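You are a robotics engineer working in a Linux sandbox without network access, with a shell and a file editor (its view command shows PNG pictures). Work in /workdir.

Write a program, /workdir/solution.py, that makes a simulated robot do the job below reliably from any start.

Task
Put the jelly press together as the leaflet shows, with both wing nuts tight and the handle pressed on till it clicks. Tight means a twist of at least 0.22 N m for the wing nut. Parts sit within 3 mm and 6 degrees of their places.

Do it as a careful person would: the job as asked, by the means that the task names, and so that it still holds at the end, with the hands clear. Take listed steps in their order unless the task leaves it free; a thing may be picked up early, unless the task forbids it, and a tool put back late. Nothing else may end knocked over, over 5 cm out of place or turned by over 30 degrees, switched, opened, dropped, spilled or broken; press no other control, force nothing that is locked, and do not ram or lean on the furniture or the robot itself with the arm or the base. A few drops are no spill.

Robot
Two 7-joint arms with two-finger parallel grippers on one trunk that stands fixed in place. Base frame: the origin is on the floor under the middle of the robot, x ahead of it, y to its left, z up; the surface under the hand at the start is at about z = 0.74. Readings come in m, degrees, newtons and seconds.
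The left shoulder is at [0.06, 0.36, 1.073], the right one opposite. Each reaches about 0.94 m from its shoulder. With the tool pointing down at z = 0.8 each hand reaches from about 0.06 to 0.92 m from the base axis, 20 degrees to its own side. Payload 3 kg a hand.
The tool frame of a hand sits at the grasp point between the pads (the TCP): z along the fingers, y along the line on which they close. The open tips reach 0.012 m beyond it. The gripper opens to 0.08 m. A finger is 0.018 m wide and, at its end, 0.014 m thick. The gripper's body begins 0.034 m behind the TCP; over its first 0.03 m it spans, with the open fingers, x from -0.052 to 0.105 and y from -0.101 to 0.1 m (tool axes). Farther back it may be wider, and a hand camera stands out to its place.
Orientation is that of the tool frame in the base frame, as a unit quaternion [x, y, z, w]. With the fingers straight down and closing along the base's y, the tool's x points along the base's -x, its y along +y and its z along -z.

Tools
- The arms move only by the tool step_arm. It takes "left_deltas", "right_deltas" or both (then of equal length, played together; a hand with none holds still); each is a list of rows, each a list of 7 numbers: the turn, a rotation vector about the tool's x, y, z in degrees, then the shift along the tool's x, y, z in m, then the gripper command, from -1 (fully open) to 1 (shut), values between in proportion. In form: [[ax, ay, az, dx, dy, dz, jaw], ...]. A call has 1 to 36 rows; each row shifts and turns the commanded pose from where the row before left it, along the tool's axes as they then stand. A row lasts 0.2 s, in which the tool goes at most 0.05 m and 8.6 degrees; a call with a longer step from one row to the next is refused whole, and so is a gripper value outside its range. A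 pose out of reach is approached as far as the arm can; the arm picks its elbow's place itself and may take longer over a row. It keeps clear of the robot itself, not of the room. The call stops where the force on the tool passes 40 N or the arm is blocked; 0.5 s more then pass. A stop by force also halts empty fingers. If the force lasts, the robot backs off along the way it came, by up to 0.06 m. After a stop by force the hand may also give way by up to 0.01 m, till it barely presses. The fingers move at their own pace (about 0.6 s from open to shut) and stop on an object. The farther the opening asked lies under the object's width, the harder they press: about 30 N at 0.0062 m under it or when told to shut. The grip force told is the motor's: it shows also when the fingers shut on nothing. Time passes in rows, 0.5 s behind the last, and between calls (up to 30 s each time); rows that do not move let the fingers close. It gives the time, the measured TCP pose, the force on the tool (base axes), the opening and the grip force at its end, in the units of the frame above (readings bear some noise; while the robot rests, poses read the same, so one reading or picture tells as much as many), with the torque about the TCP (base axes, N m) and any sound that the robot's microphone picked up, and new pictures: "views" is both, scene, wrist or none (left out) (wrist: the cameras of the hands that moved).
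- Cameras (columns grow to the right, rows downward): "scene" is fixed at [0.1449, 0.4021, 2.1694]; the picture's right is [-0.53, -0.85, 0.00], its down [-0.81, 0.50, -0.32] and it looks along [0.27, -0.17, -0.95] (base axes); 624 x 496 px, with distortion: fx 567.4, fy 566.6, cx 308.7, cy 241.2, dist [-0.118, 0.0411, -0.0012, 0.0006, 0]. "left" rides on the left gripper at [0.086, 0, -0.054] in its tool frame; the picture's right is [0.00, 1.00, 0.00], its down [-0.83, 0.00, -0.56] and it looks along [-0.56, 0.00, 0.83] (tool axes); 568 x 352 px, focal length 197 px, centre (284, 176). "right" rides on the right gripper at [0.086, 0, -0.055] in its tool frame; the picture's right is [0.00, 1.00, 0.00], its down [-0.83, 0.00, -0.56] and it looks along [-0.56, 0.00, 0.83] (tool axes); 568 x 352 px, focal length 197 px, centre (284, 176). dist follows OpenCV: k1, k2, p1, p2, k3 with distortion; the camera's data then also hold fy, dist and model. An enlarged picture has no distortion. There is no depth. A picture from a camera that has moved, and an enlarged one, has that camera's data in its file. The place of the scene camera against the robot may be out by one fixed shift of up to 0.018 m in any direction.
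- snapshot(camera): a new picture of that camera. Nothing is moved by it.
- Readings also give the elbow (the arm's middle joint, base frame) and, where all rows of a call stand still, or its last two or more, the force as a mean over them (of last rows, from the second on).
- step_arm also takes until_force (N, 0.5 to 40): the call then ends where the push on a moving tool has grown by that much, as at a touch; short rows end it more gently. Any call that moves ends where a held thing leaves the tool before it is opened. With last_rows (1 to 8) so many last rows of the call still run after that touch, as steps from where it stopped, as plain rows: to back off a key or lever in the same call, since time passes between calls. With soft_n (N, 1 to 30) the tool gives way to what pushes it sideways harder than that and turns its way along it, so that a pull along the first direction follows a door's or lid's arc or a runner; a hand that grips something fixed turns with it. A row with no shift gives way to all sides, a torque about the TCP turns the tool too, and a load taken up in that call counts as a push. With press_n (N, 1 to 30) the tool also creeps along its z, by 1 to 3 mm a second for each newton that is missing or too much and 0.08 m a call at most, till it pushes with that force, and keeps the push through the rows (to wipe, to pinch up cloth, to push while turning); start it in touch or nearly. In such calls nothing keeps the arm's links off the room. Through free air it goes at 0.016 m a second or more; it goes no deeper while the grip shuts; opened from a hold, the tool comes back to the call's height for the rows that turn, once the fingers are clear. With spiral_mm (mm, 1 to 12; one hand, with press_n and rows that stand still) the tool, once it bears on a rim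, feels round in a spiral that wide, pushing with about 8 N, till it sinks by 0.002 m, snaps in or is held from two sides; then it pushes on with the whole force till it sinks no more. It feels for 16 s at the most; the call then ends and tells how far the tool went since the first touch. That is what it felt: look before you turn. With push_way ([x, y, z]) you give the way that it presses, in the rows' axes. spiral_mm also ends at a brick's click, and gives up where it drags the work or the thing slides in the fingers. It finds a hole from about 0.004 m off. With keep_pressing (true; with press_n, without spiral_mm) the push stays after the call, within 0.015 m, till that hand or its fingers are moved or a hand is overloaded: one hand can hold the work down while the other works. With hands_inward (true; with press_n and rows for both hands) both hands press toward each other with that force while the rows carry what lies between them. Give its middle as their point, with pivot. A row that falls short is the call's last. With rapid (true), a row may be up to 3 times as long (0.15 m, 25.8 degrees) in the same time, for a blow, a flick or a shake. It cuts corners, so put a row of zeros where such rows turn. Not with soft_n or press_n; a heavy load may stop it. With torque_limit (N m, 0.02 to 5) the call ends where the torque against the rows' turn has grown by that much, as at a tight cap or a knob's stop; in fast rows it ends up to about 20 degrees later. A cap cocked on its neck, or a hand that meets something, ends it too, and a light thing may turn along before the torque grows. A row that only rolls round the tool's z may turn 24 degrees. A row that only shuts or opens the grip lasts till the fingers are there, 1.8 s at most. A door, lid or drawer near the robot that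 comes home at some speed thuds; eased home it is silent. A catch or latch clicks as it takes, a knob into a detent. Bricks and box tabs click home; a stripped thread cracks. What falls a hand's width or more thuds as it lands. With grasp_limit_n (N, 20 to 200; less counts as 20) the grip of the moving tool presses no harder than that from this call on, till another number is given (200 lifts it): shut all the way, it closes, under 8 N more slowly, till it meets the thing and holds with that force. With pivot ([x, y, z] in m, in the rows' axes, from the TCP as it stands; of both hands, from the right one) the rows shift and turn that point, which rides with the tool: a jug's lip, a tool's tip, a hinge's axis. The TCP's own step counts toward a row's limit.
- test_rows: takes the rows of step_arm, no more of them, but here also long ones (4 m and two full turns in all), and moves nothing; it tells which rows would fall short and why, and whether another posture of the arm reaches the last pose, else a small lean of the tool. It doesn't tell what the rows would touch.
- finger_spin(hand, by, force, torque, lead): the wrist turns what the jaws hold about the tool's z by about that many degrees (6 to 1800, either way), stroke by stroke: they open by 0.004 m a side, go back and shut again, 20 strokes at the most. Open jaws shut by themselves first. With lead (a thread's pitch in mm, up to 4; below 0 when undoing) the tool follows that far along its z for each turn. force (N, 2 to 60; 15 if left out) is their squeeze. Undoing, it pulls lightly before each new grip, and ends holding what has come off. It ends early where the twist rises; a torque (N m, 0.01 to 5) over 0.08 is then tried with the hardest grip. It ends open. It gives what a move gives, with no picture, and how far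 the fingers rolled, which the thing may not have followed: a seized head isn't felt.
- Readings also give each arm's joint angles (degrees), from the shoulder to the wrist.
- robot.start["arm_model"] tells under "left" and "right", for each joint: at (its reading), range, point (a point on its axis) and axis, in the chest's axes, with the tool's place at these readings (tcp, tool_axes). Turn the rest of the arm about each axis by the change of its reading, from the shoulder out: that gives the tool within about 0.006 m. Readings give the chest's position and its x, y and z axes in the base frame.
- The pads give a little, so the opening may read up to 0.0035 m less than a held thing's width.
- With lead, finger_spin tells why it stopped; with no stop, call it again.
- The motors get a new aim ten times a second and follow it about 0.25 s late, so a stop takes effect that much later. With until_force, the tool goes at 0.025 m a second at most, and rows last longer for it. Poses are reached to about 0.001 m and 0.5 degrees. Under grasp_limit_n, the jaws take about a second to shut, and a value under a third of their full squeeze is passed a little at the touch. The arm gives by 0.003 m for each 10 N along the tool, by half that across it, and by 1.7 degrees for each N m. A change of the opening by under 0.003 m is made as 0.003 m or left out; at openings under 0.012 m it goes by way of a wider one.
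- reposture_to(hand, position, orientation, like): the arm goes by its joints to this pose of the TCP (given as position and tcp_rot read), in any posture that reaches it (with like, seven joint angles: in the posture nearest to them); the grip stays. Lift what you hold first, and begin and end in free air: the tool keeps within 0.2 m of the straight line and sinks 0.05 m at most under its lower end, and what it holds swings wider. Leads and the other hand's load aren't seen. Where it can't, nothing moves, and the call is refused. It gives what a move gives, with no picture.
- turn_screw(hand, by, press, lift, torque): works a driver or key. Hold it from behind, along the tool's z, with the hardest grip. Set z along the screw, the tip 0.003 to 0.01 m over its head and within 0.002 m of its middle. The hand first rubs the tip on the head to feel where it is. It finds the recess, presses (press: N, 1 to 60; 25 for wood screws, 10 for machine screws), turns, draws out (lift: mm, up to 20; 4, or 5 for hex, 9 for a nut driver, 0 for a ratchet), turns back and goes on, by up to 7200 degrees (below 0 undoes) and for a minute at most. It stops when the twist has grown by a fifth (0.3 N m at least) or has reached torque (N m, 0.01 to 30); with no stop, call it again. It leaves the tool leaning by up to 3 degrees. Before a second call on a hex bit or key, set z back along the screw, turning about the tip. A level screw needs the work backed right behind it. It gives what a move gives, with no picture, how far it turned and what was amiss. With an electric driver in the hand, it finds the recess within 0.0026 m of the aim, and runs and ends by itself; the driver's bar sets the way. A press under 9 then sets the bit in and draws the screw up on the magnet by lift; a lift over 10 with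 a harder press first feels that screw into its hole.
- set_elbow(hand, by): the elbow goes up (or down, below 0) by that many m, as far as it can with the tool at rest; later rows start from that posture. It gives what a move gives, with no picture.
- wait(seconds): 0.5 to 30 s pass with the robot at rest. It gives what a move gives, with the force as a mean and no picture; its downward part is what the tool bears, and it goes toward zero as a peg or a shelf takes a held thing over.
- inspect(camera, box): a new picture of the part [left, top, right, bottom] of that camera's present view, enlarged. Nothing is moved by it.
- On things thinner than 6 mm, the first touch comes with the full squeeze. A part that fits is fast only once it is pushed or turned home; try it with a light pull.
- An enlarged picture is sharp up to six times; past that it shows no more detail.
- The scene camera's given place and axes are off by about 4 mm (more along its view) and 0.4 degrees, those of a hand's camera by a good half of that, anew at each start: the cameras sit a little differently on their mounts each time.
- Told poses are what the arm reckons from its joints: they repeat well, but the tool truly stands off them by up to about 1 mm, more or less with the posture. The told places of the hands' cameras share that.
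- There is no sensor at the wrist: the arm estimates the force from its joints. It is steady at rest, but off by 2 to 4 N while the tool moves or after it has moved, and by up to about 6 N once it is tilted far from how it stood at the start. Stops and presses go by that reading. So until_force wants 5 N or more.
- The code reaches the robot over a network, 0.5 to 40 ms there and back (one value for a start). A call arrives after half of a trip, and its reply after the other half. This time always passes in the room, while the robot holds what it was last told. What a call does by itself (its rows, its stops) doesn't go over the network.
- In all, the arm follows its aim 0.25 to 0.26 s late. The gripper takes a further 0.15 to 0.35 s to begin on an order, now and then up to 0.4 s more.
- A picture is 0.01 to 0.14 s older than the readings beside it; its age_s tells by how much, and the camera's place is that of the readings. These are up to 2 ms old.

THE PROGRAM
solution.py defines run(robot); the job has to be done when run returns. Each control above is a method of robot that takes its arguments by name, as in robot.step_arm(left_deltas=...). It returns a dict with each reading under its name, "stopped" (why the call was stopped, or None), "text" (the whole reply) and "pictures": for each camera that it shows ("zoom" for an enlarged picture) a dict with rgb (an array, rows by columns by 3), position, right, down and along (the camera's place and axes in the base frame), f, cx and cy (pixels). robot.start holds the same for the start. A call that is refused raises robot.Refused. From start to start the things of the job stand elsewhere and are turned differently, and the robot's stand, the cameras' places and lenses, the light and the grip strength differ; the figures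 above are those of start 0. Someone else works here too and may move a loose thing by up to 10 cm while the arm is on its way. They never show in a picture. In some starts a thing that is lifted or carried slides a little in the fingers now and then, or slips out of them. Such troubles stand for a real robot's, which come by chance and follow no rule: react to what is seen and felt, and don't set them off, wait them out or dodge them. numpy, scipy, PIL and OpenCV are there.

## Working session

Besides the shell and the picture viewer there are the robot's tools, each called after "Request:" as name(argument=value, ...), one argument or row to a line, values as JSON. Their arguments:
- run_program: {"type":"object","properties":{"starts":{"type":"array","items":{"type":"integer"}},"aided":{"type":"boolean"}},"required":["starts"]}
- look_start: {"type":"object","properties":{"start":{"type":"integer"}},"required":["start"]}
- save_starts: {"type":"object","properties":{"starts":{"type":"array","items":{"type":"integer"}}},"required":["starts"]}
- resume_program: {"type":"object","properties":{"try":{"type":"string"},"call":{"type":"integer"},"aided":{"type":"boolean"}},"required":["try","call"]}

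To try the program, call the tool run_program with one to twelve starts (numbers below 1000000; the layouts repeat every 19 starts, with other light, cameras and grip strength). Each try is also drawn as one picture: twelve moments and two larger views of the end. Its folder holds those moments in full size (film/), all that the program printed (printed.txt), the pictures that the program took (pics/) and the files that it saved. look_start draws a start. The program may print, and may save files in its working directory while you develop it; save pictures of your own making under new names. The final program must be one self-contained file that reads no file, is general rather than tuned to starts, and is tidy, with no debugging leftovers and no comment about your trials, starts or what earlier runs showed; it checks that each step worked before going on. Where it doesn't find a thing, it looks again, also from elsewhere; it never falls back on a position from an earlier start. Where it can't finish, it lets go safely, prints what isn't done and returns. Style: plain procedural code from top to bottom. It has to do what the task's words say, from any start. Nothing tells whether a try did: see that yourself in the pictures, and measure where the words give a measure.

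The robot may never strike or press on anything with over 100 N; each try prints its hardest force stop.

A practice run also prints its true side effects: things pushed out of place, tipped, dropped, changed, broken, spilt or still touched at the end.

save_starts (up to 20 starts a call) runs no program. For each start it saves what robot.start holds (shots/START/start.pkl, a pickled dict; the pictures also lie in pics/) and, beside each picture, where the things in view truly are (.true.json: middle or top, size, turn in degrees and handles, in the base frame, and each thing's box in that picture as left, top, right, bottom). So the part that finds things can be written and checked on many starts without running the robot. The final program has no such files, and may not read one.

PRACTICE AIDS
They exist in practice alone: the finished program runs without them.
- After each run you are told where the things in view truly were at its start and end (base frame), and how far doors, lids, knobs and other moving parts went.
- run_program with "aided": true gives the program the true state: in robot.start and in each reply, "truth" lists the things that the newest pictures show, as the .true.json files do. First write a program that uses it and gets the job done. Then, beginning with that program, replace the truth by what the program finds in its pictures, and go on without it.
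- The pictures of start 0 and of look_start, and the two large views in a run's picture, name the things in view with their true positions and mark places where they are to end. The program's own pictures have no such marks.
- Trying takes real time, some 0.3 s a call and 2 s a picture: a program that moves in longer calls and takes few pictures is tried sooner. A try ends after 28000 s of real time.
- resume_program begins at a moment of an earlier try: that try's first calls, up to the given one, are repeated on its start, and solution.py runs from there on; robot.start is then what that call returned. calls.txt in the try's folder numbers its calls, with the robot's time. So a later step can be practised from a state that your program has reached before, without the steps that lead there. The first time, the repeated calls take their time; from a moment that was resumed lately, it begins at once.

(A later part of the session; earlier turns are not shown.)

```bash
cd /workdir && cut -c1-170 runs/027_start16/log.txt; cat runs/027_start16/printed.txt
```

```text
 357 PLAN nut 15.07 left 41.60 1.39 False [0.8142 0.4554 0.7567 h172 t155]
 362 look_at nut 1.75 (1.9 0.6 -3.0 -0.1 -0.5 0.0)
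 362   again 1.75 (1.9 0.6 -2.9 -0.1 -0.5 0.0)
 365   between 0.76 (0.1 -0.6 0.4 -0.8 -0.0 0.0)
 366 gripped nut 41.60 40.90 (-0.1 0.3 -0.2 -0.0 0.1 0.2)
 371   load 0.79 (-1.5 1.9 -0.5 0.9 1.8 -0.2)
 374   above (0.4 0.3 1.5 -0.2 0.2 0.0)
 375   down (1.0 0.8 -0.4 -0.3 0.5 -0.0) (0.0 1.1 4.0)
 377 PLAN nut 1.13 right 41.60 0.00 True [0.6080 -0.1920 0.7620 h180 t180]
 385 look_at nut 1.75 (1.5 -2.6 -1.3 -0.1 -0.0 -1.4)
 385   again 1.75 (1.5 -2.6 -1.3 -0.1 -0.0 -1.4)
 388   between 0.89 (-0.7 -0.7 -0.0 -0.4 -0.2 -0.0)
 389 gripped nut 41.60 40.90 (0.5 0.2 1.1 -0.1 -0.3 -0.1)
 393   load 0.87 (-0.7 0.0 0.3 -0.6 -0.6 0.1)
 393   place 0.96 (-0.3 -0.2 -0.4 0.0 0.0 0.0)
 397   load 0.92 (1.3 -1.2 0.2 0.5 -0.2 0.1)
 397   place 0.92 (-0.2 -1.3 -0.7 -0.1 -0.0 -0.3)
 398   above (0.6 0.1 -0.3 -0.2 -0.0 -0.2)
 399   STOP stopped in row 6 (right hand): the force on the tool changed by as much as was asked; the commanded pose now lies on the row's line, as far along as the tool 
 399   down (0.2 -0.2 -7.9 -0.1 0.1 -0.2) (0.6 -0.1 0.7)
 407   STOP stopped in row 8 (right hand): the force on the tool changed by as much as was asked; the commanded pose now lies on the row's line, as far along as the tool 
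 407   pull 0.00 (0.6 0.7 -0.7) 6.33
 410   place 0.97 (0.9 1.1 0.1 0.1 -0.1 0.2)
 410   seated 0.91 (-0.2 0.0 6.9 -0.9 -0.3 -47.4)
 412   place 0.95 (0.0 0.1 -0.0 0.1 -0.1 0.0)
 412   seated 0.90 (-0.1 -0.0 7.0 -0.8 -0.4 -47.4)
 457   STOP stopped in row 19 (right hand): the torque grew by the amount asked; the commanded pose is now the measured one
 459   STOP stopped in row 9 (right hand): the torque grew by the amount asked; the commanded pose is now the measured one
 460   STOP stopped in row 1 (right hand): the held thing left the tool; the commanded pose is now the measured one
 463   place 0.97 (-0.4 1.0 -0.5 0.1 -0.0 -0.1)
 463   seated 0.91 (-0.2 0.3 0.6 0.0 -0.6 -38.5)
 463 PLAN nut 15.30 right 41.60 1.39 False [0.7057 -0.0984 0.7567 h-115 t155]
 467 look_at nut 1.73 (-0.6 -1.7 -0.1 -0.1 5.7 -0.0)
 467   again 1.73 (-0.6 -1.7 -0.1 -0.1 5.8 -0.0)
 470   between 0.75 (-0.5 -0.8 1.1 -0.7 -0.0 -0.3)
 471 gripped nut 41.60 41.30 (-1.6 -2.6 -2.2 0.2 -0.2 0.2)
 476   load 0.78 (-0.9 -2.8 -0.6 -0.0 2.0 -0.6)
 479   above (0.6 0.1 -0.1 0.0 0.2 0.1)
 480   down (0.1 0.1 0.3 -0.0 0.4 0.1) (-0.5 -0.9 5.5)
 482 PLAN nut 0.86 right 41.60 0.00 True [0.6100 -0.1820 0.7620 h-150 t180]
 488 look_at nut 1.70 (0.4 -1.3 -1.5 -0.1 -0.0 0.9)
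 488   again 1.71 (0.5 -1.5 -1.7 -0.2 -0.0 0.9)
 491   between 0.87 (-0.5 -0.1 0.4 -0.3 -0.2 0.0)
 492 gripped nut 41.60 40.90 (0.1 0.1 0.4 -0.2 -0.0 0.0)
 496   load 0.90 (-0.1 0.2 -0.6 -0.2 -0.6 0.1)
 496   place 0.96 (-0.2 -0.0 1.6 0.0 0.1 0.1)
 500   load 0.92 (0.6 -1.4 0.8 0.1 -0.2 0.1)
 500   place 0.92 (-0.5 -1.2 -0.6 -0.2 -0.0 -0.0)
 501   above (-0.4 0.6 -0.2 0.1 0.1 -0.5)
 502   down (-0.5 0.1 -7.6 0.1 0.2 -0.5) (-1.4 -2.6 2.9)
 510   STOP stopped in row 7 (right hand): the force on the tool changed by as much as was asked; the commanded pose now lies on the row's line, as far along as the tool 
 510   pull 0.00 (1.1 2.4 -1.8) 6.12
 513   place 0.77 (0.8 0.5 0.4 0.1 0.0 0.1)
 513   seated 0.88 (-0.5 -0.0 6.3 -0.7 0.2 -64.3)
 515   place 0.78 (-0.2 -0.1 0.2 0.0 0.0 0.0)
 515   seated 0.91 (-0.7 -0.1 6.1 -0.9 -0.0 -64.1)
 560   STOP stopped in row 19 (right hand): the torque grew by the amount asked; the commanded pose is now the measured one
 562   STOP stopped in row 9 (right hand): the torque grew by the amount asked; the commanded pose is now the measured one
 563   STOP stopped in row 1 (right hand): the held thing left the tool; the commanded pose is now the measured one
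 566   place 0.95 (0.6 1.0 -0.7 0.1 0.1 -0.0)
 566   seated 0.88 (-0.1 -0.0 -0.0 -0.3 0.1 -54.7)
 566 PLAN handle 0.99 right 28.00 0.00 True [0.7739 -0.2887 0.7600 h-121 t180]
 570 look_at handle 1.81 (-1.0 -2.1 -1.4 0.0 0.0 -1.3)
 573   between 0.90 (0.0 -0.4 -0.1 0.2 0.3 -0.0)
 574 gripped handle 28.00 27.30 (-0.0 0.2 -0.1 0.0 0.2 0.2)
 578   load 0.88 (0.8 -0.9 -0.3 -0.2 0.2 0.0)
 578   place 1.00 (3.4 -0.7 0.0 -0.0 -0.0 0.3)
 581   load 0.88 (0.2 -0.3 0.5 0.1 0.3 0.1)
 581   place 0.97 (4.1 0.3 0.1 0.0 -0.0 -0.0)
 582   above (0.7 0.1 0.2 -0.1 -0.2 -0.1)
 583   STOP stopped in row 7 (right hand): the force on the tool changed by as much as was asked; the commanded pose now lies on the row's line, as far along as the tool 
 583   down (0.8 -0.6 -13.6 -0.2 -0.1 -0.1) (0.4 -2.3 0.0)
 585   load 0.87 (-0.4 0.4 -0.3 -0.1 -0.2 -0.2)
 585   place 0.99 (-0.8 -0.7 -0.1 -0.0 0.0 0.6)
 586   above (-0.8 0.7 0.4 -0.1 0.2 0.2)
 587   STOP stopped in row 6 (right hand): the force on the tool changed by as much as was asked; the commanded pose now lies on the row's line, as far along as the tool 
 587   down (-0.7 -0.1 -13.9 -0.1 0.2 0.2) (0.7 -0.6 0.3)
 589   load 0.87 (-0.1 -0.1 -0.1 -0.0 -0.0 0.1)
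 589   place 0.96 (-0.4 -0.3 -0.1 -0.0 0.0 0.4)
 590   above (0.8 -0.6 0.3 0.1 0.1 -0.0)
 591   STOP stopped in row 6 (right hand): the force on the tool changed by as much as was asked; the commanded pose now lies on the row's line, as far along as the tool 
 591   down (0.9 -0.3 -14.4 0.1 0.1 -0.0) (1.5 -1.3 -0.7)
 593   load 0.85 (0.3 0.1 0.1 -0.0 -0.1 -0.1)
 593   place 0.99 (-0.2 0.5 -0.0 0.0 -0.0 -0.8)
 594   above (-0.2 0.6 -0.3 0.2 0.1 -0.1)
 595   STOP stopped in row 6 (right hand): the force on the tool changed by as much as was asked; the commanded pose now lies on the row's line, as far along as the tool 
 595   down (-0.4 0.6 -14.2 0.2 0.1 -0.1) (0.3 -1.0 0.0)
 597   load 0.86 (-0.5 0.0 0.0 -0.2 -1.3 0.3)
 597   place 0.99 (-0.4 -0.4 -0.2 -0.0 0.0 0.8)
 598   above (-0.6 -0.7 -0.1 0.1 -0.5 0.1)
 599   STOP stopped in row 6 (right hand): the force on the tool changed by as much as was asked; the commanded pose now lies on the row's line, as far along as the tool 
 599   down (-0.6 -0.9 -14.5 0.1 -0.5 0.1) (1.7 -1.2 -1.3)
 601   load 0.89 (0.2 -0.3 0.3 0.2 1.4 -0.1)
 601   place 0.97 (1.9 0.7 0.0 0.0 -0.0 -0.9)
 602   above (0.6 0.1 0.3 0.2 0.5 0.1)
 603   STOP stopped in row 6 (right hand): the force on the tool changed by as much as was asked; the commanded pose now lies on the row's line, as far along as the tool 
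 603   down (0.9 0.4 -13.9 0.0 0.4 0.1) (-0.8 -2.6 1.0)
 604 SETBACK the handle doesn't go in
 612 PLAN handle 0.59 right 28.00 0.00 True [0.3300 -0.6204 1.1503 h135 t180]
 617   load 0.88 (-0.1 0.2 -0.4 0.0 -0.2 0.0)
 617   place 0.99 (1.6 -1.7 0.0 0.0 -0.0 -0.4)
 620   load 0.88 (0.1 -0.0 0.2 -0.1 0.1 -0.1)
 620   place 1.00 (0.8 -0.1 -0.1 -0.0 -0.0 0.7)
 621   above (-0.2 0.4 0.5 -0.1 -0.3 0.3)
 622   STOP stopped in row 6 (right hand): the force on the tool changed by as much as was asked; the commanded pose now lies on the row's line, as far along as the tool 
 622   down (-0.6 0.3 -13.3 0.0 -0.1 0.0) (-1.0 -2.7 -1.7)
 624   load 0.89 (0.5 -0.0 -0.3 0.1 0.1 -0.1)
 624   place 0.98 (0.8 -0.3 -0.1 -0.0 -0.0 0.4)
 625   above (-0.4 0.6 0.8 -0.1 0.2 -0.2)
 626   STOP stopped in row 6 (right hand): the force on the tool changed by as much as was asked; the commanded pose now lies on the row's line, as far along as the tool 
 626   down (-0.5 0.0 -13.7 -0.0 0.3 -0.2) (-0.3 0.6 -0.3)
 628   load 0.86 (-0.4 0.0 0.5 0.1 -0.6 0.2)
 628   place 0.93 (-0.7 -0.3 -0.1 -0.0 0.0 0.2)
 629   above (0.6 -0.7 0.4 0.0 -0.3 0.2)
 630   STOP stopped in row 6 (right hand): the force on the tool changed by as much as was asked; the commanded pose now lies on the row's line, as far along as the tool 
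 630   down (0.7 -1.0 -13.2 0.0 -0.3 0.2) (-0.8 -0.8 1.1)
 632   load 0.88 (0.1 0.1 -0.2 -0.1 0.4 -0.2)
 632   place 0.94 (1.9 0.6 0.0 0.0 -0.0 -1.0)
 633   above (-0.1 0.9 0.4 -0.1 -0.0 0.0)
 634   STOP stopped in row 7 (right hand): the force on the tool changed by as much as was asked; the commanded pose now lies on the row's line, as far along as the tool 
 634   down (-0.7 0.7 -13.2 0.0 -0.1 -0.1) (-0.2 -1.6 -0.1)
 636   load 0.88 (-0.4 -0.3 0.3 -0.0 0.1 0.0)
 636   place 0.98 (-1.1 -0.5 -0.1 -0.0 0.0 0.8)
 637   above (-1.4 -0.5 0.9 -0.1 0.1 0.3)
 638   STOP stopped in row 7 (right hand): the force on the tool changed by as much as was asked; the commanded pose now lies on the row's line, as far along as the tool 
 638   down (-1.2 -0.9 -13.4 -0.0 0.2 0.3) (-0.8 -0.6 0.3)
 640   load 0.89 (0.4 0.3 -0.0 -0.0 -0.3 -0.1)
 640   place 0.99 (-0.2 0.6 0.0 0.0 -0.0 -0.9)
 641   above (1.2 0.4 0.5 -0.1 -0.2 -0.2)
 642   STOP stopped in row 7 (right hand): the force on the tool changed by as much as was asked; the commanded pose now lies on the row's line, as far along as the tool 
 642   down (1.1 0.7 -13.3 0.0 0.0 -0.2) (1.4 -1.2 -0.9)
 643 SETBACK the handle doesn't go in
 651 PLAN handle 0.59 right 28.00 0.00 True [0.3304 -0.6198 1.1496 h135 t180]
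 656   load 0.86 (-0.3 -0.3 0.1 -0.1 0.0 0.1)
 656   place 0.98 (2.8 -1.2 0.0 0.0 -0.0 -0.5)
 659   load 0.88 (-0.0 0.2 -0.4 0.1 0.3 0.2)
 659   place 1.00 (1.4 0.2 0.1 0.0 -0.0 -0.0)
 660   above (0.0 -0.4 -0.1 -0.0 0.1 -0.2)
 661   STOP stopped in row 8 (right hand): the force on the tool changed by as much as was asked; the commanded pose now lies on the row's line, as far along as the tool 
 661   down (-0.0 -0.6 -13.0 0.1 0.1 -0.2) (2.1 -1.1 -0.4)
 663   load 0.88 (0.2 0.2 0.3 0.0 -0.1 -0.1)
 663   place 0.98 (1.2 -0.3 -0.0 0.0 -0.0 0.1)
 664   above (-0.2 -0.0 -0.1 -0.3 0.1 0.3)
 665   STOP stopped in row 7 (right hand): the force on the tool changed by as much as was asked; the commanded pose now lies on the row's line, as far along as the tool 
 665   down (-0.4 0.4 -12.8 -0.4 0.2 0.3) (0.7 -2.8 -1.1)
 667   load 0.90 (0.2 -0.2 0.0 0.1 0.0 -0.0)
 667   place 0.99 (-1.8 -0.4 -0.1 -0.0 0.0 0.5)
 668   above (-0.3 -1.7 0.9 0.1 0.1 0.2)
 669   STOP stopped in row 7 (right hand): the force on the tool changed by as much as was asked; the commanded pose now lies on the row's line, as far along as the tool 
 669   down (0.2 -2.0 -12.9 0.1 0.1 -0.2) (0.9 -1.5 -0.4)
 671   load 0.87 (-0.3 -0.1 -0.2 -0.1 -0.0 -0.1)
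 671   place 0.97 (2.2 0.6 0.1 0.0 -0.0 -0.3)
 672   above (-0.3 1.9 0.6 0.1 -0.1 -0.1)
 673   STOP stopped in row 7 (right hand): the force on the tool changed by as much as was asked; the commanded pose now lies on the row's line, as far along as the tool 
 673   down (-0.2 1.7 -12.9 0.0 0.1 -0.1) (-0.1 -0.9 -0.6)
 675   load 0.85 (-0.2 0.1 0.1 -0.0 -0.5 0.1)
 675   place 0.95 (-1.8 -1.1 -0.1 -0.0 -0.0 1.4)
 676   above (-1.3 -0.3 0.1 0.0 -0.2 0.2)
 677   STOP stopped in row 6 (right hand): the force on the tool changed by as much as was asked; the commanded pose now lies on the row's line, as far along as the tool 
 677   down (-1.3 -1.0 -13.1 0.1 -0.3 0.2) (1.4 -1.5 1.4)
 679   load 0.88 (0.4 -0.2 0.0 0.0 0.5 -0.2)
 679   place 0.98 (-0.7 0.8 -0.0 0.0 -0.0 -1.1)
 680   above (1.8 0.5 0.2 -0.0 0.4 -0.2)
 681   STOP stopped in row 7 (right hand): the force on the tool changed by as much as was asked; the commanded pose now lies on the row's line, as far along as the tool 
 681   down (1.4 0.1 -13.6 0.2 0.2 -0.2) (-0.2 -0.7 -2.2)
 682 SETBACK the handle doesn't go in
 690 PLAN handle 0.59 right 28.00 0.00 True [0.3296 -0.6204 1.1501 h135 t180]
 695   load 0.88 (-0.3 0.1 0.7 0.2 0.5 -5.5)
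 695   place 0.96 (-1.3 -1.0 0.3 -0.0 -0.0 -0.5)
 698   load 0.88 (-0.3 0.2 -0.3 0.1 -0.2 0.1)
 698   place 0.99 (-0.1 -0.0 0.2 -0.0 -0.0 0.2)
 699   above (-0.6 -0.0 -0.2 0.0 0.1 0.0)
 700   down (-0.9 -0.3 0.1 0.0 0.3 0.2) (0.7 -2.3 2.8)
 703   place 0.94 (-0.3 -0.4 -0.1 -0.0 -0.0 -0.2)
 703   seated 0.89 (0.2 -0.3 0.2 0.2 0.5 0.1)
 706   STOP stopped in row 21 (right hand): the force on the tool changed by as much as was asked; the commanded pose now lies on the row's line, as far along as the tool
 706   press 10 (-0.2 -0.6 -1.1 -0.2 -0.1 -0.0) (-0.6 -0.3 1.1) []
 708   STOP stopped in row 11 (right hand): the force on the tool changed by as much as was asked; the commanded pose now lies on the row's line, as far along as the tool
 708   press 15 (-0.3 -0.1 -0.7 0.4 -0.0 -0.0) (1.7 -0.9 0.2) []
 710   STOP stopped in row 13 (right hand): the force on the tool changed by as much as was asked; the commanded pose now lies on the row's line, as far along as the tool
 710   press 20 (0.5 0.2 -0.0 -0.1 -0.1 -0.0) (-0.8 -0.4 0.1) ['heard: snap']
 712   STOP stopped in row 13 (right hand): the force on the tool changed by as much as was asked; the commanded pose now lies on the row's line, as far along as the tool
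 712   press 25 (0.3 0.3 0.2 -0.2 -0.1 -0.0) (-0.8 0.4 -0.4) []
 714   STOP stopped in row 13 (right hand): the force on the tool changed by as much as was asked; the commanded pose now lies on the row's line, as far along as the tool
 714   press 30 (-0.8 -0.0 0.2 0.3 0.0 -0.0) (-0.2 -1.4 1.2) []
 716   press 35 (-0.0 -0.0 0.3 0.0 -0.2 -0.0) (-5.5 -6.5 25.0) []
 717 SETBACK the right hand didn't get through
 735   STOP stopped in row 24 (right hand): the force on the tool changed by as much as was asked; the commanded pose now lies on the row's line, as far along as the tool
 735   press 10 (0.1 0.0 0.1 0.0 0.1 0.0) (2.3 -1.6 -0.3) []
 737   STOP stopped in row 11 (right hand): the force on the tool changed by as much as was asked; the commanded pose now lies on the row's line, as far along as the tool
 737   press 15 (0.1 0.5 0.3 0.0 0.1 0.0) (0.5 -0.3 0.2) []
 739   STOP stopped in row 12 (right hand): the force on the tool changed by as much as was asked; the commanded pose now lies on the row's line, as far along as the tool
 739   press 20 (0.3 0.2 0.2 -0.1 -0.1 0.0) (-1.0 -1.0 1.5) []
 741   STOP stopped in row 13 (right hand): the force on the tool changed by as much as was asked; the commanded pose now lies on the row's line, as far along as the tool
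 741   press 25 (-0.5 -0.5 0.2 -0.1 -0.1 0.0) (0.9 -0.4 0.7) []
 743   press 30 (0.4 0.2 0.4 -0.3 -0.2 -0.1) (-6.4 -7.2 27.4) []
 744 SETBACK the right hand didn't get through
 759 search leaflet 1.11 [0.8147 0.0147 0.7411 h-5 t0]
 762   STOP stopped in row 21 (right hand): the force on the tool changed by as much as was asked; the commanded pose now lies on the row's line, as far along as the tool
 762   press 10 (0.8 0.8 0.3 -0.0 0.0 -0.0) (0.3 -2.2 0.3) []
 764   STOP stopped in row 11 (right hand): the force on the tool changed by as much as was asked; the commanded pose now lies on the row's line, as far along as the tool
 764   press 15 (-0.2 0.5 -0.1 0.1 -0.0 -0.0) (-0.2 -0.6 1.2) []
 766   STOP stopped in row 12 (right hand): the force on the tool changed by as much as was asked; the commanded pose now lies on the row's line, as far along as the tool
 766   press 20 (-0.0 0.6 0.2 0.1 -0.0 -0.0) (0.2 0.0 -0.8) []
 768   STOP stopped in row 13 (right hand): the force on the tool changed by as much as was asked; the commanded pose now lies on the row's line, as far along as the tool
 768   press 25 (0.2 -0.4 -0.0 -0.3 0.2 -0.0) (-0.5 -1.8 0.4) []
 770   press 30 (-0.0 0.6 0.5 -0.2 -0.3 -0.0) (-3.3 -6.1 25.4) []
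 771 SETBACK the right hand didn't get through
 789   STOP stopped in row 23 (right hand): the force on the tool changed by as much as was asked; the commanded pose now lies on the row's line, as far along as the tool
 789   press 10 (0.1 -0.4 0.2 -0.2 0.2 0.0) (2.0 -0.5 0.1) []
 791   STOP stopped in row 11 (right hand): the force on the tool changed by as much as was asked; the commanded pose now lies on the row's line, as far along as the tool
 791   press 15 (-0.0 0.0 0.2 0.2 -0.1 0.0) (1.3 -1.4 1.8) []
 793   STOP stopped in row 12 (right hand): the force on the tool changed by as much as was asked; the commanded pose now lies on the row's line, as far along as the tool
 793   press 20 (0.8 0.0 0.2 -0.2 0.2 0.1) (0.6 -0.9 0.8) []
 795   STOP stopped in row 13 (right hand): the force on the tool changed by as much as was asked; the commanded pose now lies on the row's line, as far along as the tool
 795   press 25 (-0.1 -0.4 0.3 -0.2 -0.5 -0.3) (0.5 -0.2 0.6) []
 797   press 30 (-0.3 0.3 0.3 -0.1 -0.2 0.2) (-4.0 -7.5 24.3) []
 798 SETBACK the right hand didn't get through
 816   STOP stopped in row 22 (right hand): the force on the tool changed by as much as was asked; the commanded pose now lies on the row's line, as far along as the tool
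 816   press 10 (0.1 0.6 0.1 0.0 0.0 0.0) (2.9 -2.0 -0.3) []
 818   STOP stopped in row 10 (right hand): the force on the tool changed by as much as was asked; the commanded pose now lies on the row's line, as far along as the tool
 818   press 15 (0.3 0.2 0.2 0.0 0.0 0.0) (0.5 -0.9 0.6) []
 820   STOP stopped in row 12 (right hand): the force on the tool changed by as much as was asked; the commanded pose now lies on the row's line, as far along as the tool
 820   press 20 (-0.5 -0.1 0.2 0.0 0.0 0.0) (-0.9 -0.4 0.2) []
 822   STOP stopped in row 13 (right hand): the force on the tool changed by as much as was asked; the commanded pose now lies on the row's line, as far along as the tool
 822   press 25 (0.4 -0.3 0.2 -0.2 -0.1 0.1) (-0.8 -2.5 1.0) []
 824   press 30 (-0.3 0.5 0.4 -0.2 -0.1 -0.1) (-5.1 -4.9 25.7) []
 825 SETBACK the right hand didn't get through
 843   STOP stopped in row 24 (right hand): the force on the tool changed by as much as was asked; the commanded pose now lies on the row's line, as far along as the tool
 843   press 10 (-0.9 -0.2 0.1 -0.1 -0.1 -0.0) (-0.7 -1.8 -0.5) []
 845   STOP stopped in row 11 (right hand): the force on the tool changed by as much as was asked; the commanded pose now lies on the row's line, as far along as the tool
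 845   press 15 (0.1 -0.4 0.2 -0.1 -0.1 -0.0) (2.0 -1.2 0.9) []
 847   STOP stopped in row 12 (right hand): the force on the tool changed by as much as was asked; the commanded pose now lies on the row's line, as far along as the tool
 847   press 20 (-0.3 0.0 0.3 -0.1 -0.0 -0.0) (-0.9 -2.8 0.2) []
 849   STOP stopped in row 13 (right hand): the force on the tool changed by as much as was asked; the commanded pose now lies on the row's line, as far along as the tool
 849   press 25 (-0.0 0.0 0.1 -0.1 -0.0 -0.0) (0.2 -1.1 0.4) []
 851   press 30 (0.1 0.2 0.2 -0.1 -0.1 -0.1) (-6.0 -7.1 25.6) []
 852 SETBACK the right hand didn't get through
 870   STOP stopped in row 24 (right hand): the force on the tool changed by as much as was asked; the commanded pose now lies on the row's line, as far along as the tool
 870   press 10 (-0.2 1.4 0.2 0.1 0.0 -0.0) (1.7 -2.6 -1.1) []
 872   STOP stopped in row 11 (right hand): the force on the tool changed by as much as was asked; the commanded pose now lies on the row's line, as far along as the tool
 872   press 15 (0.3 0.0 0.1 0.1 0.0 -0.0) (0.2 0.1 -0.8) []
 874   STOP stopped in row 12 (right hand): the force on the tool changed by as much as was asked; the commanded pose now lies on the row's line, as far along as the tool
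 874   press 20 (-0.1 0.5 0.1 -0.3 0.1 -0.0) (-0.7 -1.1 1.5) []
 876   STOP stopped in row 13 (right hand): the force on the tool changed by as much as was asked; the commanded pose now lies on the row's line, as far along as the tool
 876   press 25 (-0.0 -0.2 -0.0 0.1 0.0 -0.1) (2.1 0.3 -1.0) []
 878   press 30 (0.3 -0.2 0.4 -0.1 -0.2 -0.0) (-2.8 -6.4 24.9) []
 879 SETBACK the right hand didn't get through
 897   STOP stopped in row 22 (right hand): the force on the tool changed by as much as was asked; the commanded pose now lies on the row's line, as far along as the tool
 897   press 10 (-0.0 0.4 0.1 0.1 0.1 0.0) (0.4 -1.2 0.2) []
 899   STOP stopped in row 12 (right hand): the force on the tool changed by as much as was asked; the commanded pose now lies on the row's line, as far along as the tool
 899   press 15 (0.1 0.1 0.2 -0.2 -0.2 0.0) (1.1 -0.4 0.5) []
 901   STOP stopped in row 13 (right hand): the force on the tool changed by as much as was asked; the commanded pose now lies on the row's line, as far along as the tool
 901   press 20 (-0.2 0.3 0.1 0.0 0.0 0.0) (0.7 -2.2 -0.3) []
 903   STOP stopped in row 13 (right hand): the force on the tool changed by as much as was asked; the commanded pose now lies on the row's line, as far along as the tool
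 903   press 25 (0.7 -0.4 0.1 0.0 0.0 0.0) (3.4 -2.5 0.6) []
 905   press 30 (-0.8 -0.4 0.3 -0.3 -0.2 0.0) (-6.6 -4.5 26.2) []
 906 SETBACK the right hand didn't get through
 924   STOP stopped in row 22 (right hand): the force on the tool changed by as much as was asked; the commanded pose now lies on the row's line, as far along as the tool
 924   press 10 (0.2 0.5 0.2 0.2 0.1 -0.0) (1.3 -0.2 -1.2) []
 926   STOP stopped in row 11 (right hand): the force on the tool changed by as much as was asked; the commanded pose now lies on the row's line, as far along as the tool
 926   press 15 (0.5 0.3 0.3 -0.2 0.1 -0.1) (0.8 -1.1 0.3) []
 928   STOP stopped in row 13 (right hand): the force on the tool changed by as much as was asked; the commanded pose now lies on the row's line, as far along as the tool
 928   press 20 (-0.3 -0.3 0.3 -0.3 -0.1 -0.1) (0.9 -2.4 1.0) []
 930   STOP stopped in row 13 (right hand): the force on the tool changed by as much as was asked; the commanded pose now lies on the row's line, as far along as the tool
 930   press 25 (-0.1 -0.2 0.2 0.1 -0.2 -0.1) (1.9 -0.5 2.4) []
 932   press 30 (0.2 0.1 0.3 -0.2 0.1 0.3) (-5.8 -8.1 25.3) []
 933 SETBACK the right hand didn't get through
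Looking again: the handle doesn't go in.
Looking again: the handle doesn't go in.
Looking again: the handle doesn't go in.
Looking again: the right hand didn't get through.
Looking again: the right hand didn't get through.
Looking again: the right hand didn't get through.
Looking again: the right hand didn't get through.
Looking again: the right hand didn't get through.
Looking again: the right hand didn't get through.
Looking again: the right hand didn't get through.
Looking again: the right hand didn't get through.
Looking again: the right hand didn't get through.
Not done: handle
```

```bash
cd /workdir; ls; wc -l parts/*.py; ls runs | tail -20; ls dev
```

```text
build.py
dev
parts
pics
runs
shots
solution.py
start0
tmp
  136 parts/a_head.py
  109 parts/b_shapes.py
   64 parts/c_arm.py
  137 parts/d_see.py
  155 parts/e_find.py
   99 parts/f_kinds.py
   95 parts/g_room.py
  100 parts/h_move.py
  150 parts/i_look.py
  111 parts/j_plan.py
  222 parts/k_work.py
  107 parts/l_steps.py
 1485 total
013_start2
013_start4
013_start6
013_start9
014_start16
014_start2
015_start16
016_start17
017_start16
017_start2
018_start16
019_start16
020_start16
021_start16
022_start16
023_start16
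024_start16
025_start16
026_start16
027_start16
colours.py
colours2.py
devpart.py
explib.py
fitlib.py
lib.py
m_base.py
m_left.py
m_misc.py
m_pads.py
m_pads2.py
m_pads3.py
m_right.py
mkquick.py
mkresume.py
quick.py
resume.py
sheet.py
show.py
t1.py
t10.py
t2.py
t3.py
t4.py
t5.py
t6.py
t7.py
t8.py
t9.py
x_go.py
x_nut.py
x_nut2.py
x_nut3.py
x_nut4.py
x_nut5.py
x_nut6.py
x_pan.py
x_survey.py
```

```bash
cd /workdir; cat parts/a_head.py parts/b_shapes.py parts/c_arm.py
```

```text
"""Puts the jelly press together: cup, pan, staves, hoop, ram, beam, wing nuts, handle."""
import math
from types import SimpleNamespace

import cv2
import numpy as np
from scipy.spatial import ConvexHull
from scipy.spatial.transform import Rotation

MM = 0.001
TABLE = 0.74


# ---------------------------------------------------------------- poses (4 x 4 matrices)

def shift(x=0.0, y=0.0, z=0.0):
    pose = np.eye(4)
    pose[:3, 3] = x, y, z
    return pose


def turn(x=0.0, y=0.0, z=0.0):
    """A turn by a rotation vector in degrees."""
    pose = np.eye(4)
    pose[:3, :3] = cv2.Rodrigues(np.radians([x, y, z]))[0]
    return pose


def frame(position, axes):
    """The pose at a position whose axes are nearest to the columns given."""
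    left, _, right = np.linalg.svd(axes)
    pose = shift(*position)
    pose[:3, :3] = left @ right
    return pose


def inverse(pose):
    result = np.eye(4)
    result[:3, :3] = pose[:3, :3].T
    result[:3, 3] = -pose[:3, :3].T @ pose[:3, 3]
    return result


def apply(pose, points):
    return np.asarray(points) @ pose[:3, :3].T + pose[:3, 3]


def carried(poses, points):
    """Where some points of a frame are at many poses of it."""
    return points @ poses[:, :3, :3].transpose(0, 2, 1) + poses[:, None, :3, 3]


def to_pose(twist):
    """The pose of six numbers: shift in m, rotation vector in degrees."""
    return shift(*twist[:3]) @ turn(*twist[3:])


def to_twist(pose):
    return np.r_[pose[:3, 3], np.degrees(Rotation.from_matrix(pose[:3, :3]).as_rotvec())]


def apart(first, second):
    """Distance (m) and angle (degrees) between two poses."""
    twist = to_twist(inverse(first) @ second)
    return np.linalg.norm(twist[:3]), np.linalg.norm(twist[3:])


def heading(vector):
    return math.degrees(math.atan2(vector[1], vector[0]))


def tilt(pose):
    """How far the z axis of a pose leans from straight up, in degrees."""
    return math.degrees(math.acos(np.clip(pose[2, 2], -1, 1)))


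# ---------------------------------------------------------------- shapes (sizes in mm)

def loft(rings, colour, pose=np.eye(4), hollow=False):
    """A solid through rings of equally many corners. A hollow one joins its last ring to its first."""
    rings = np.array(rings, float)
    count, corners = rings.shape[:2]
    index = np.arange(count * corners).reshape(count, corners)
    lower = index if hollow else index[:-1]
    upper = np.roll(index, -1, 0)[:len(lower)]
    lower_next, upper_next = np.roll(lower, -1, 1), np.roll(upper, -1, 1)
    faces = [np.stack(face, -1).reshape(-1, 3) for face in ((lower, lower_next, upper_next), (lower, upper_next, upper))]
    if not hollow:
        fan = np.array([[0, k, k + 1] for k in range(1, corners - 1)])
        faces += [index[0][fan[:, ::-1]], index[-1][fan]]
    return apply(pose, rings.reshape(-1, 3) * MM), np.vstack(faces), colour


def circle(radius, x=0.0, y=0.0, sides=48):
    angles = (np.arange(sides) + 0.5) * 2 * np.pi / sides
    return np.c_[x + radius * np.cos(angles), y + radius * np.sin(angles)]


def ring_at(outline, z):
    return np.c_[outline, np.full(len(outline), z)]


def lathe(profile, colour, pose=np.eye(4), sides=48, hollow=False):
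    """A round solid of (radius, height) pairs."""
    return loft([ring_at(circle(radius, sides=sides), z) for radius, z in profile], colour, pose, hollow)


def block(profile, colour, pose=np.eye(4), hollow=False):
    """A square-edged solid of (half length, half width, height) triples."""
    return loft([[(x, -y, z), (x, y, z), (-x, y, z), (-x, -y, z)] for x, y, z in profile], colour, pose, hollow)


def slab(discs, profile, colour, pose=np.eye(4)):
    """A plate round some (radius, x, y) discs, of (inset, height) pairs."""
    def outline(inset):
        return np.vstack([circle(radius - inset, x, y, 40) for radius, x, y in discs])
    corners = ConvexHull(outline(0)).vertices
    return loft([ring_at(outline(inset)[corners], z) for inset, z in profile], colour, pose)


def mesh(*solids):
    """Joins solids, and lists the edges that can show in a picture with the faces on both their sides."""
    starts = np.cumsum([0] + [len(solid[0]) for solid in solids])
    points = np.vstack([solid[0] for solid in solids])
    faces = np.vstack([solid[1] + start for solid, start in zip(solids, starts)])
    colours = np.concatenate([np.broadcast_to(solid[2], len(solid[1])) for solid in solids])
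    normals = np.cross(points[faces[:, 1]] - points[faces[:, 0]], points[faces[:, 2]] - points[faces[:, 0]])
    areas = np.linalg.norm(normals, axis=1) / 2
    normals /= 2 * areas[:, None] + 1e-18
    sides = np.sort(np.stack([faces, np.roll(faces, -1, 1)], -1).reshape(-1, 2), 1)
    order = np.lexsort(sides.T)
    edges, beside = sides[order[::2]], (order // 3).reshape(-1, 2)
    bend = np.sum(normals[beside[:, 0]] * normals[beside[:, 1]], 1)
    real = bend < 0.9999
    return SimpleNamespace(points=points, faces=faces, colours=colours, normals=normals, areas=areas,
                           edges=edges[real], beside=beside[real], sharp=bend[real] < 0.85)


def base_shape():
    """Origin under the platform's middle, x along the posts, the cup's seat toward -y."""
    solids = [slab([(25, 95, 0), (25, -95, 0), (38, 0, -118), (72, 0, 0)], [(0, 0), (0, 9), (1, 10)], "green"),
              lathe([(31.8, 10), (31.8, 16), (29.5, 16), (27.5, 14), (27.5, 10)], "green", shift(y=-0.118), hollow=True),
              lathe([(40, 10), (40, 56)], "green", sides=24),
              lathe([(83, 56), (83, 62.5), (81.5, 64)], "green", sides=72)]
    for side in (-1, 1):
        post = shift(side * 0.095)
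        solids += [lathe([(14, 10), (14, 20), (10, 24)], "green", post, 24),
                   lathe([(8, 24), (8, 198)], "steel", post, 24),
                   lathe([(3.9, 198), (3.9, 223), (2.9, 224)], "steel", post, 24)]
        solids += [lathe([(3, 64), (3, 72), (0.8, 75)], "steel", shift(side * x, y), 12)
                   for x, y in ((0.0171, -0.077), (0.0559, 0.0559))]
    return mesh(*solids)


def cup_shape():
    return mesh(lathe([(27, 0), (27, 42), (23.7, 42), (23.7, 3)], "cream", hollow=True), lathe([(26, 0.5), (26, 3)], "cream"),
                lathe([(27, 42), (27, 46), (23.7, 46), (23.7, 42)], "blue", hollow=True))


def pan_shape():
    """The spout points to -y."""
    solids = [lathe([(75, 0), (75, 24), (72, 24), (72, 4)], "grey", sides=72, hollow=True),
              lathe([(73, 0.5), (73, 4)], "grey", sides=24),
              lathe([(61, 4), (61, 15), (60, 16), (53, 13.7)], "grey", sides=72),
              block([(11.7, 14.5, 0), (11.7, 14.5, 4)], "grey", shift(y=-0.0875))]
    solids += [block([(1.5, 14.5, 0), (1.5, 14.5, 22)], "grey", shift(x, -0.0875)) for x in (-0.0117, 0.0117)]
    solids += [block([(5.9, 9.9, 16), (4.3, 8.3, 14.4)], "grey", turn(z=angle) @ shift(0.047), hollow=True)
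               for angle in range(0, 360, 45)]
    return mesh(*solids)


def stave_shape():
    """Origin on top of the tenon, x through the thickness."""
    return mesh(block([(3, 7, -11), (4, 8, -10), (4, 8, 0)], "wood"),
                block([(6.8, 14.5, 0), (6.8, 14.5, 64)], "wood"),
                block([(4, 14.5, 64), (4, 14.5, 81.2), (1.2, 11.7, 84)], "wood"))


def hoop_shape():
    profile = [(54.6, 0), (54.6, 16), (52.6, 16), (51.6, 15), (51.6, 1), (52.6, 0)]
    return mesh(lathe([(flat / math.cos(math.pi / 8), z) for flat, z in profile], "black", sides=8, hollow=True))


def ram_shape():
    return mesh(lathe([(39, 0), (39, 11), (38, 12)], "brown"), lathe([(12, 12), (12, 92)], "brown", sides=32),
                lathe([(12, 92), (12, 95), (11, 96)], "steel", sides=32))


def beam_shape():
    """Origin on the underside, x along the beam."""
    def outline(inset):
        angles = np.radians(np.linspace(-87.6, 87.6, 13))
        half = np.vstack([np.c_[95 + (13 - inset) * np.cos(angles), (13 - inset) * np.sin(angles)], [0, 17 - inset]])
        return np.vstack([half, -half])
    return mesh(loft([ring_at(outline(0), 0), ring_at(outline(0), 15), ring_at(outline(1), 16)], "green"),
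                *[lathe([(4.3, -0.05), (4.3, 16.05)], "green", shift(x), 24) for x in (-0.095, 0.095)],
                lathe([(14, 16), (14, 25.5), (13, 26.5)], "brass", sides=32),
                lathe([(6.35, -18), (6.35, 50.5), (7.5, 50.6), (7.5, 51.5)], "steel", sides=32),
                block([(4.5, 4.5, 51.5), (4.5, 4.5, 63.8), (3.3, 3.3, 65)], "steel"))


def nut_shape():
    """The wings lie along x."""
    wing = np.array([(6.8, 1.8), (15.1, 3.8), (20.7, 10.4), (20.8, 19.2), (17.9, 21.6), (11.9, 21.2), (6.9, 12.4)])
    return mesh(lathe([(9, 0), (9, 12.2), (8.3, 12.9), (4.35, 12.9), (4.35, 0)], "brass", sides=32, hollow=True),
                *[loft([ring_at(wing, -2.6), ring_at(wing, 2.6)], "brass", turn(z=angle) @ turn(x=90)) for angle in (0, 180)])


def handle_shape():
    """The bar lies along x."""
    return mesh(lathe([(14, 0), (14, 25), (11, 28)], "red", sides=32),
                lathe([(4.9, -58), (6.4, -56.5), (6.4, 56.5), (4.9, 58)], "red", shift(z=0.02) @ turn(y=90), 24))


def board(x, y, corner, height):
    return slab([(corner, a * (x - corner), b * (y - corner)) for a in (-1, 1) for b in (-1, 1)], [(0, 0), (0, height)], "wood")


def rack_shape():
    return mesh(board(50.5, 118, 5.6, 18))


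def rest_shape():
    return mesh(board(80, 28, 4, 4), *[block([(8, 28, 4), (8, 28, 30)], "wood", shift(x)) for x in (-0.06, 0.06)])


def leaflet_shape():
    """A tent card that faces -x, with the origin in the middle of its front edge."""
    return mesh(loft([[(142 * up, -210, 263 * up), (241 - 98 * up, -210, 263 * up), (241 - 98 * up, 210, 263 * up),
                       (142 * up, 210, 263 * up)] for up in np.linspace(0, 1, 9)], "paper"))


def hand_shape(width):
    """What of the hand its own camera sees, a little too large."""
    inner = width / 2 / MM
    finger = [[(x, inner + near, z), (x, inner + far, z), (-x, inner + far, z), (-x, inner + near, z)]
              for x, near, far, z in ((13, 9, 30, -36), (12, 8, 27, -24), (10, 4, 15, -7), (10, -0.7, 15, -6.5), (10, -0.7, 15, 12))]
    return mesh(loft(finger, "hand"), loft(finger, "hand", turn(z=180)), block([(21, 101, -100), (21, 101, -32)], "hand"))


def pad_lines():
    """The edges of the open black pads that stand out against the fingers and the room."""
    lines = np.array([[(8.5, 41.5, 10.1), (8.5, 47, 10.1)], [(8.5, 49.2, 7), (8.5, 49.2, -4.2)],
                      [(-8.5, 42.3, -5.15), (-8.5, 46, -5.15)], [(7.5, 47.95, -5.15), (-7.5, 47.95, -5.15)]])
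    return np.vstack([lines, lines * [1, -1, 1]]) * MM


# ---------------------------------------------------------------- the arms

DOWN = turn(y=180)


def make_arm(start, side):
    """The kinematic chain of one arm, in the base frame."""
    model = start["arm_model"][side]
    chest = shift(*start["chest position"])
    chest[:3, :3] = np.array(start["chest axes"]).T
    axes = np.array(model["axis"]) / np.linalg.norm(model["axis"], axis=1, keepdims=True)
    screws = np.zeros((7, 4, 4))
    screws[:, :3, :3] = np.cross(np.eye(3), axes[:, None])
    screws[:, :3, 3] = np.cross(model["point"], axes)
    limits = np.array(model["range"]) + [8, -8]
    limits[6] += [-5, 5]
    limits[3, 0] = 40  # short of the stretched elbow
    limits[5, 0] = 8  # short of the stretched wrist
    sign = 1 if side == "left" else -1
    return SimpleNamespace(side=side, sign=sign, chest=chest, axes=axes, screws=screws, limits=limits,
                           points=np.array(model["point"]), zero=np.array(model["at"]),
                           tool=frame(model["tcp"], np.array(model["tool_axes"]).T), shoulder=apply(chest, model["point"][0]),
                           park=shift(0.33, 0.62 * sign, 1.15) @ turn(z=45 * sign) @ DOWN,
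                           lens=None, mount=np.eye(4), calibrated=False, white=None,
                           aim=None, jaw=-1.0, load=None, grasp=None, grip=None, span=None)


def chain(arm, angles):
    """Tool poses, joint places and joint axes for rows of joint angles."""
    link = np.tile(arm.chest, (len(angles), 1, 1))
    points, axes = [], []
    for k, screw in enumerate(arm.screws):
        points.append(link[:, :3, :3] @ arm.points[k] + link[:, :3, 3])
        axes.append(link[:, :3, :3] @ arm.axes[k])
        change = np.radians(angles[:, k] - arm.zero[k])[:, None, None]
        link = link @ (np.eye(4) + np.sin(change) * screw + (1 - np.cos(change)) * (screw @ screw))
    return link @ arm.tool, np.stack(points, 1), np.stack(axes, 1)


def solve(arm, goals, seeds=None):
    """Joint angles with the elbow up that come nearest to some tool poses, and which of them get there."""
    if seeds is None:
        out = goals[:, :3, 3] - 0.2 * goals[:, :3, 2] - arm.shoulder
        swing = np.degrees(np.arctan2(out[:, 1], out[:, 0]))
        yaw = np.degrees(np.arctan2(-goals[:, 0, 1] - goals[:, 1, 0], goals[:, 1, 1] - goals[:, 0, 0]))
        seeds = np.tile([0.0, 15, 0, 110, 0, 65, 0], (len(goals), 1))
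        seeds[:, 0] = -arm.sign * swing
        seeds[:, 6] = (arm.sign * (yaw - swing) + 225) % 360 - 225
    angles = np.array(seeds, float)
    for step in range(30):
        tools, points, axes = chain(arm, angles)
        spin = Rotation.from_matrix(goals[:, :3, :3] @ tools[:, :3, :3].transpose(0, 2, 1)).as_rotvec()
        error = np.c_[goals[:, :3, 3] - tools[:, :3, 3], 0.3 * spin][..., None]
        rates = np.concatenate([np.cross(axes, tools[:, None, :3, 3] - points), 0.3 * axes], 2)
        pull = np.zeros((len(goals), 7, 1))
        pull[:, 2, 0] = -np.radians(angles[:, 2]) * 0.5 * (step < 12)
        back = rates.transpose(0, 2, 1)
        change = pull + rates @ np.linalg.solve(back @ rates + 0.001 * np.eye(6), error - back @ pull)
        change = np.degrees(change[..., 0])
        change /= np.maximum(1, np.abs(change).max(1, keepdims=True) / 20)
        angles = np.clip(angles + change, *arm.limits.T)
    return angles, (np.linalg.norm(error[..., 0], axis=1) < 0.001) & (np.abs(angles[:, 2]) < 50)
```

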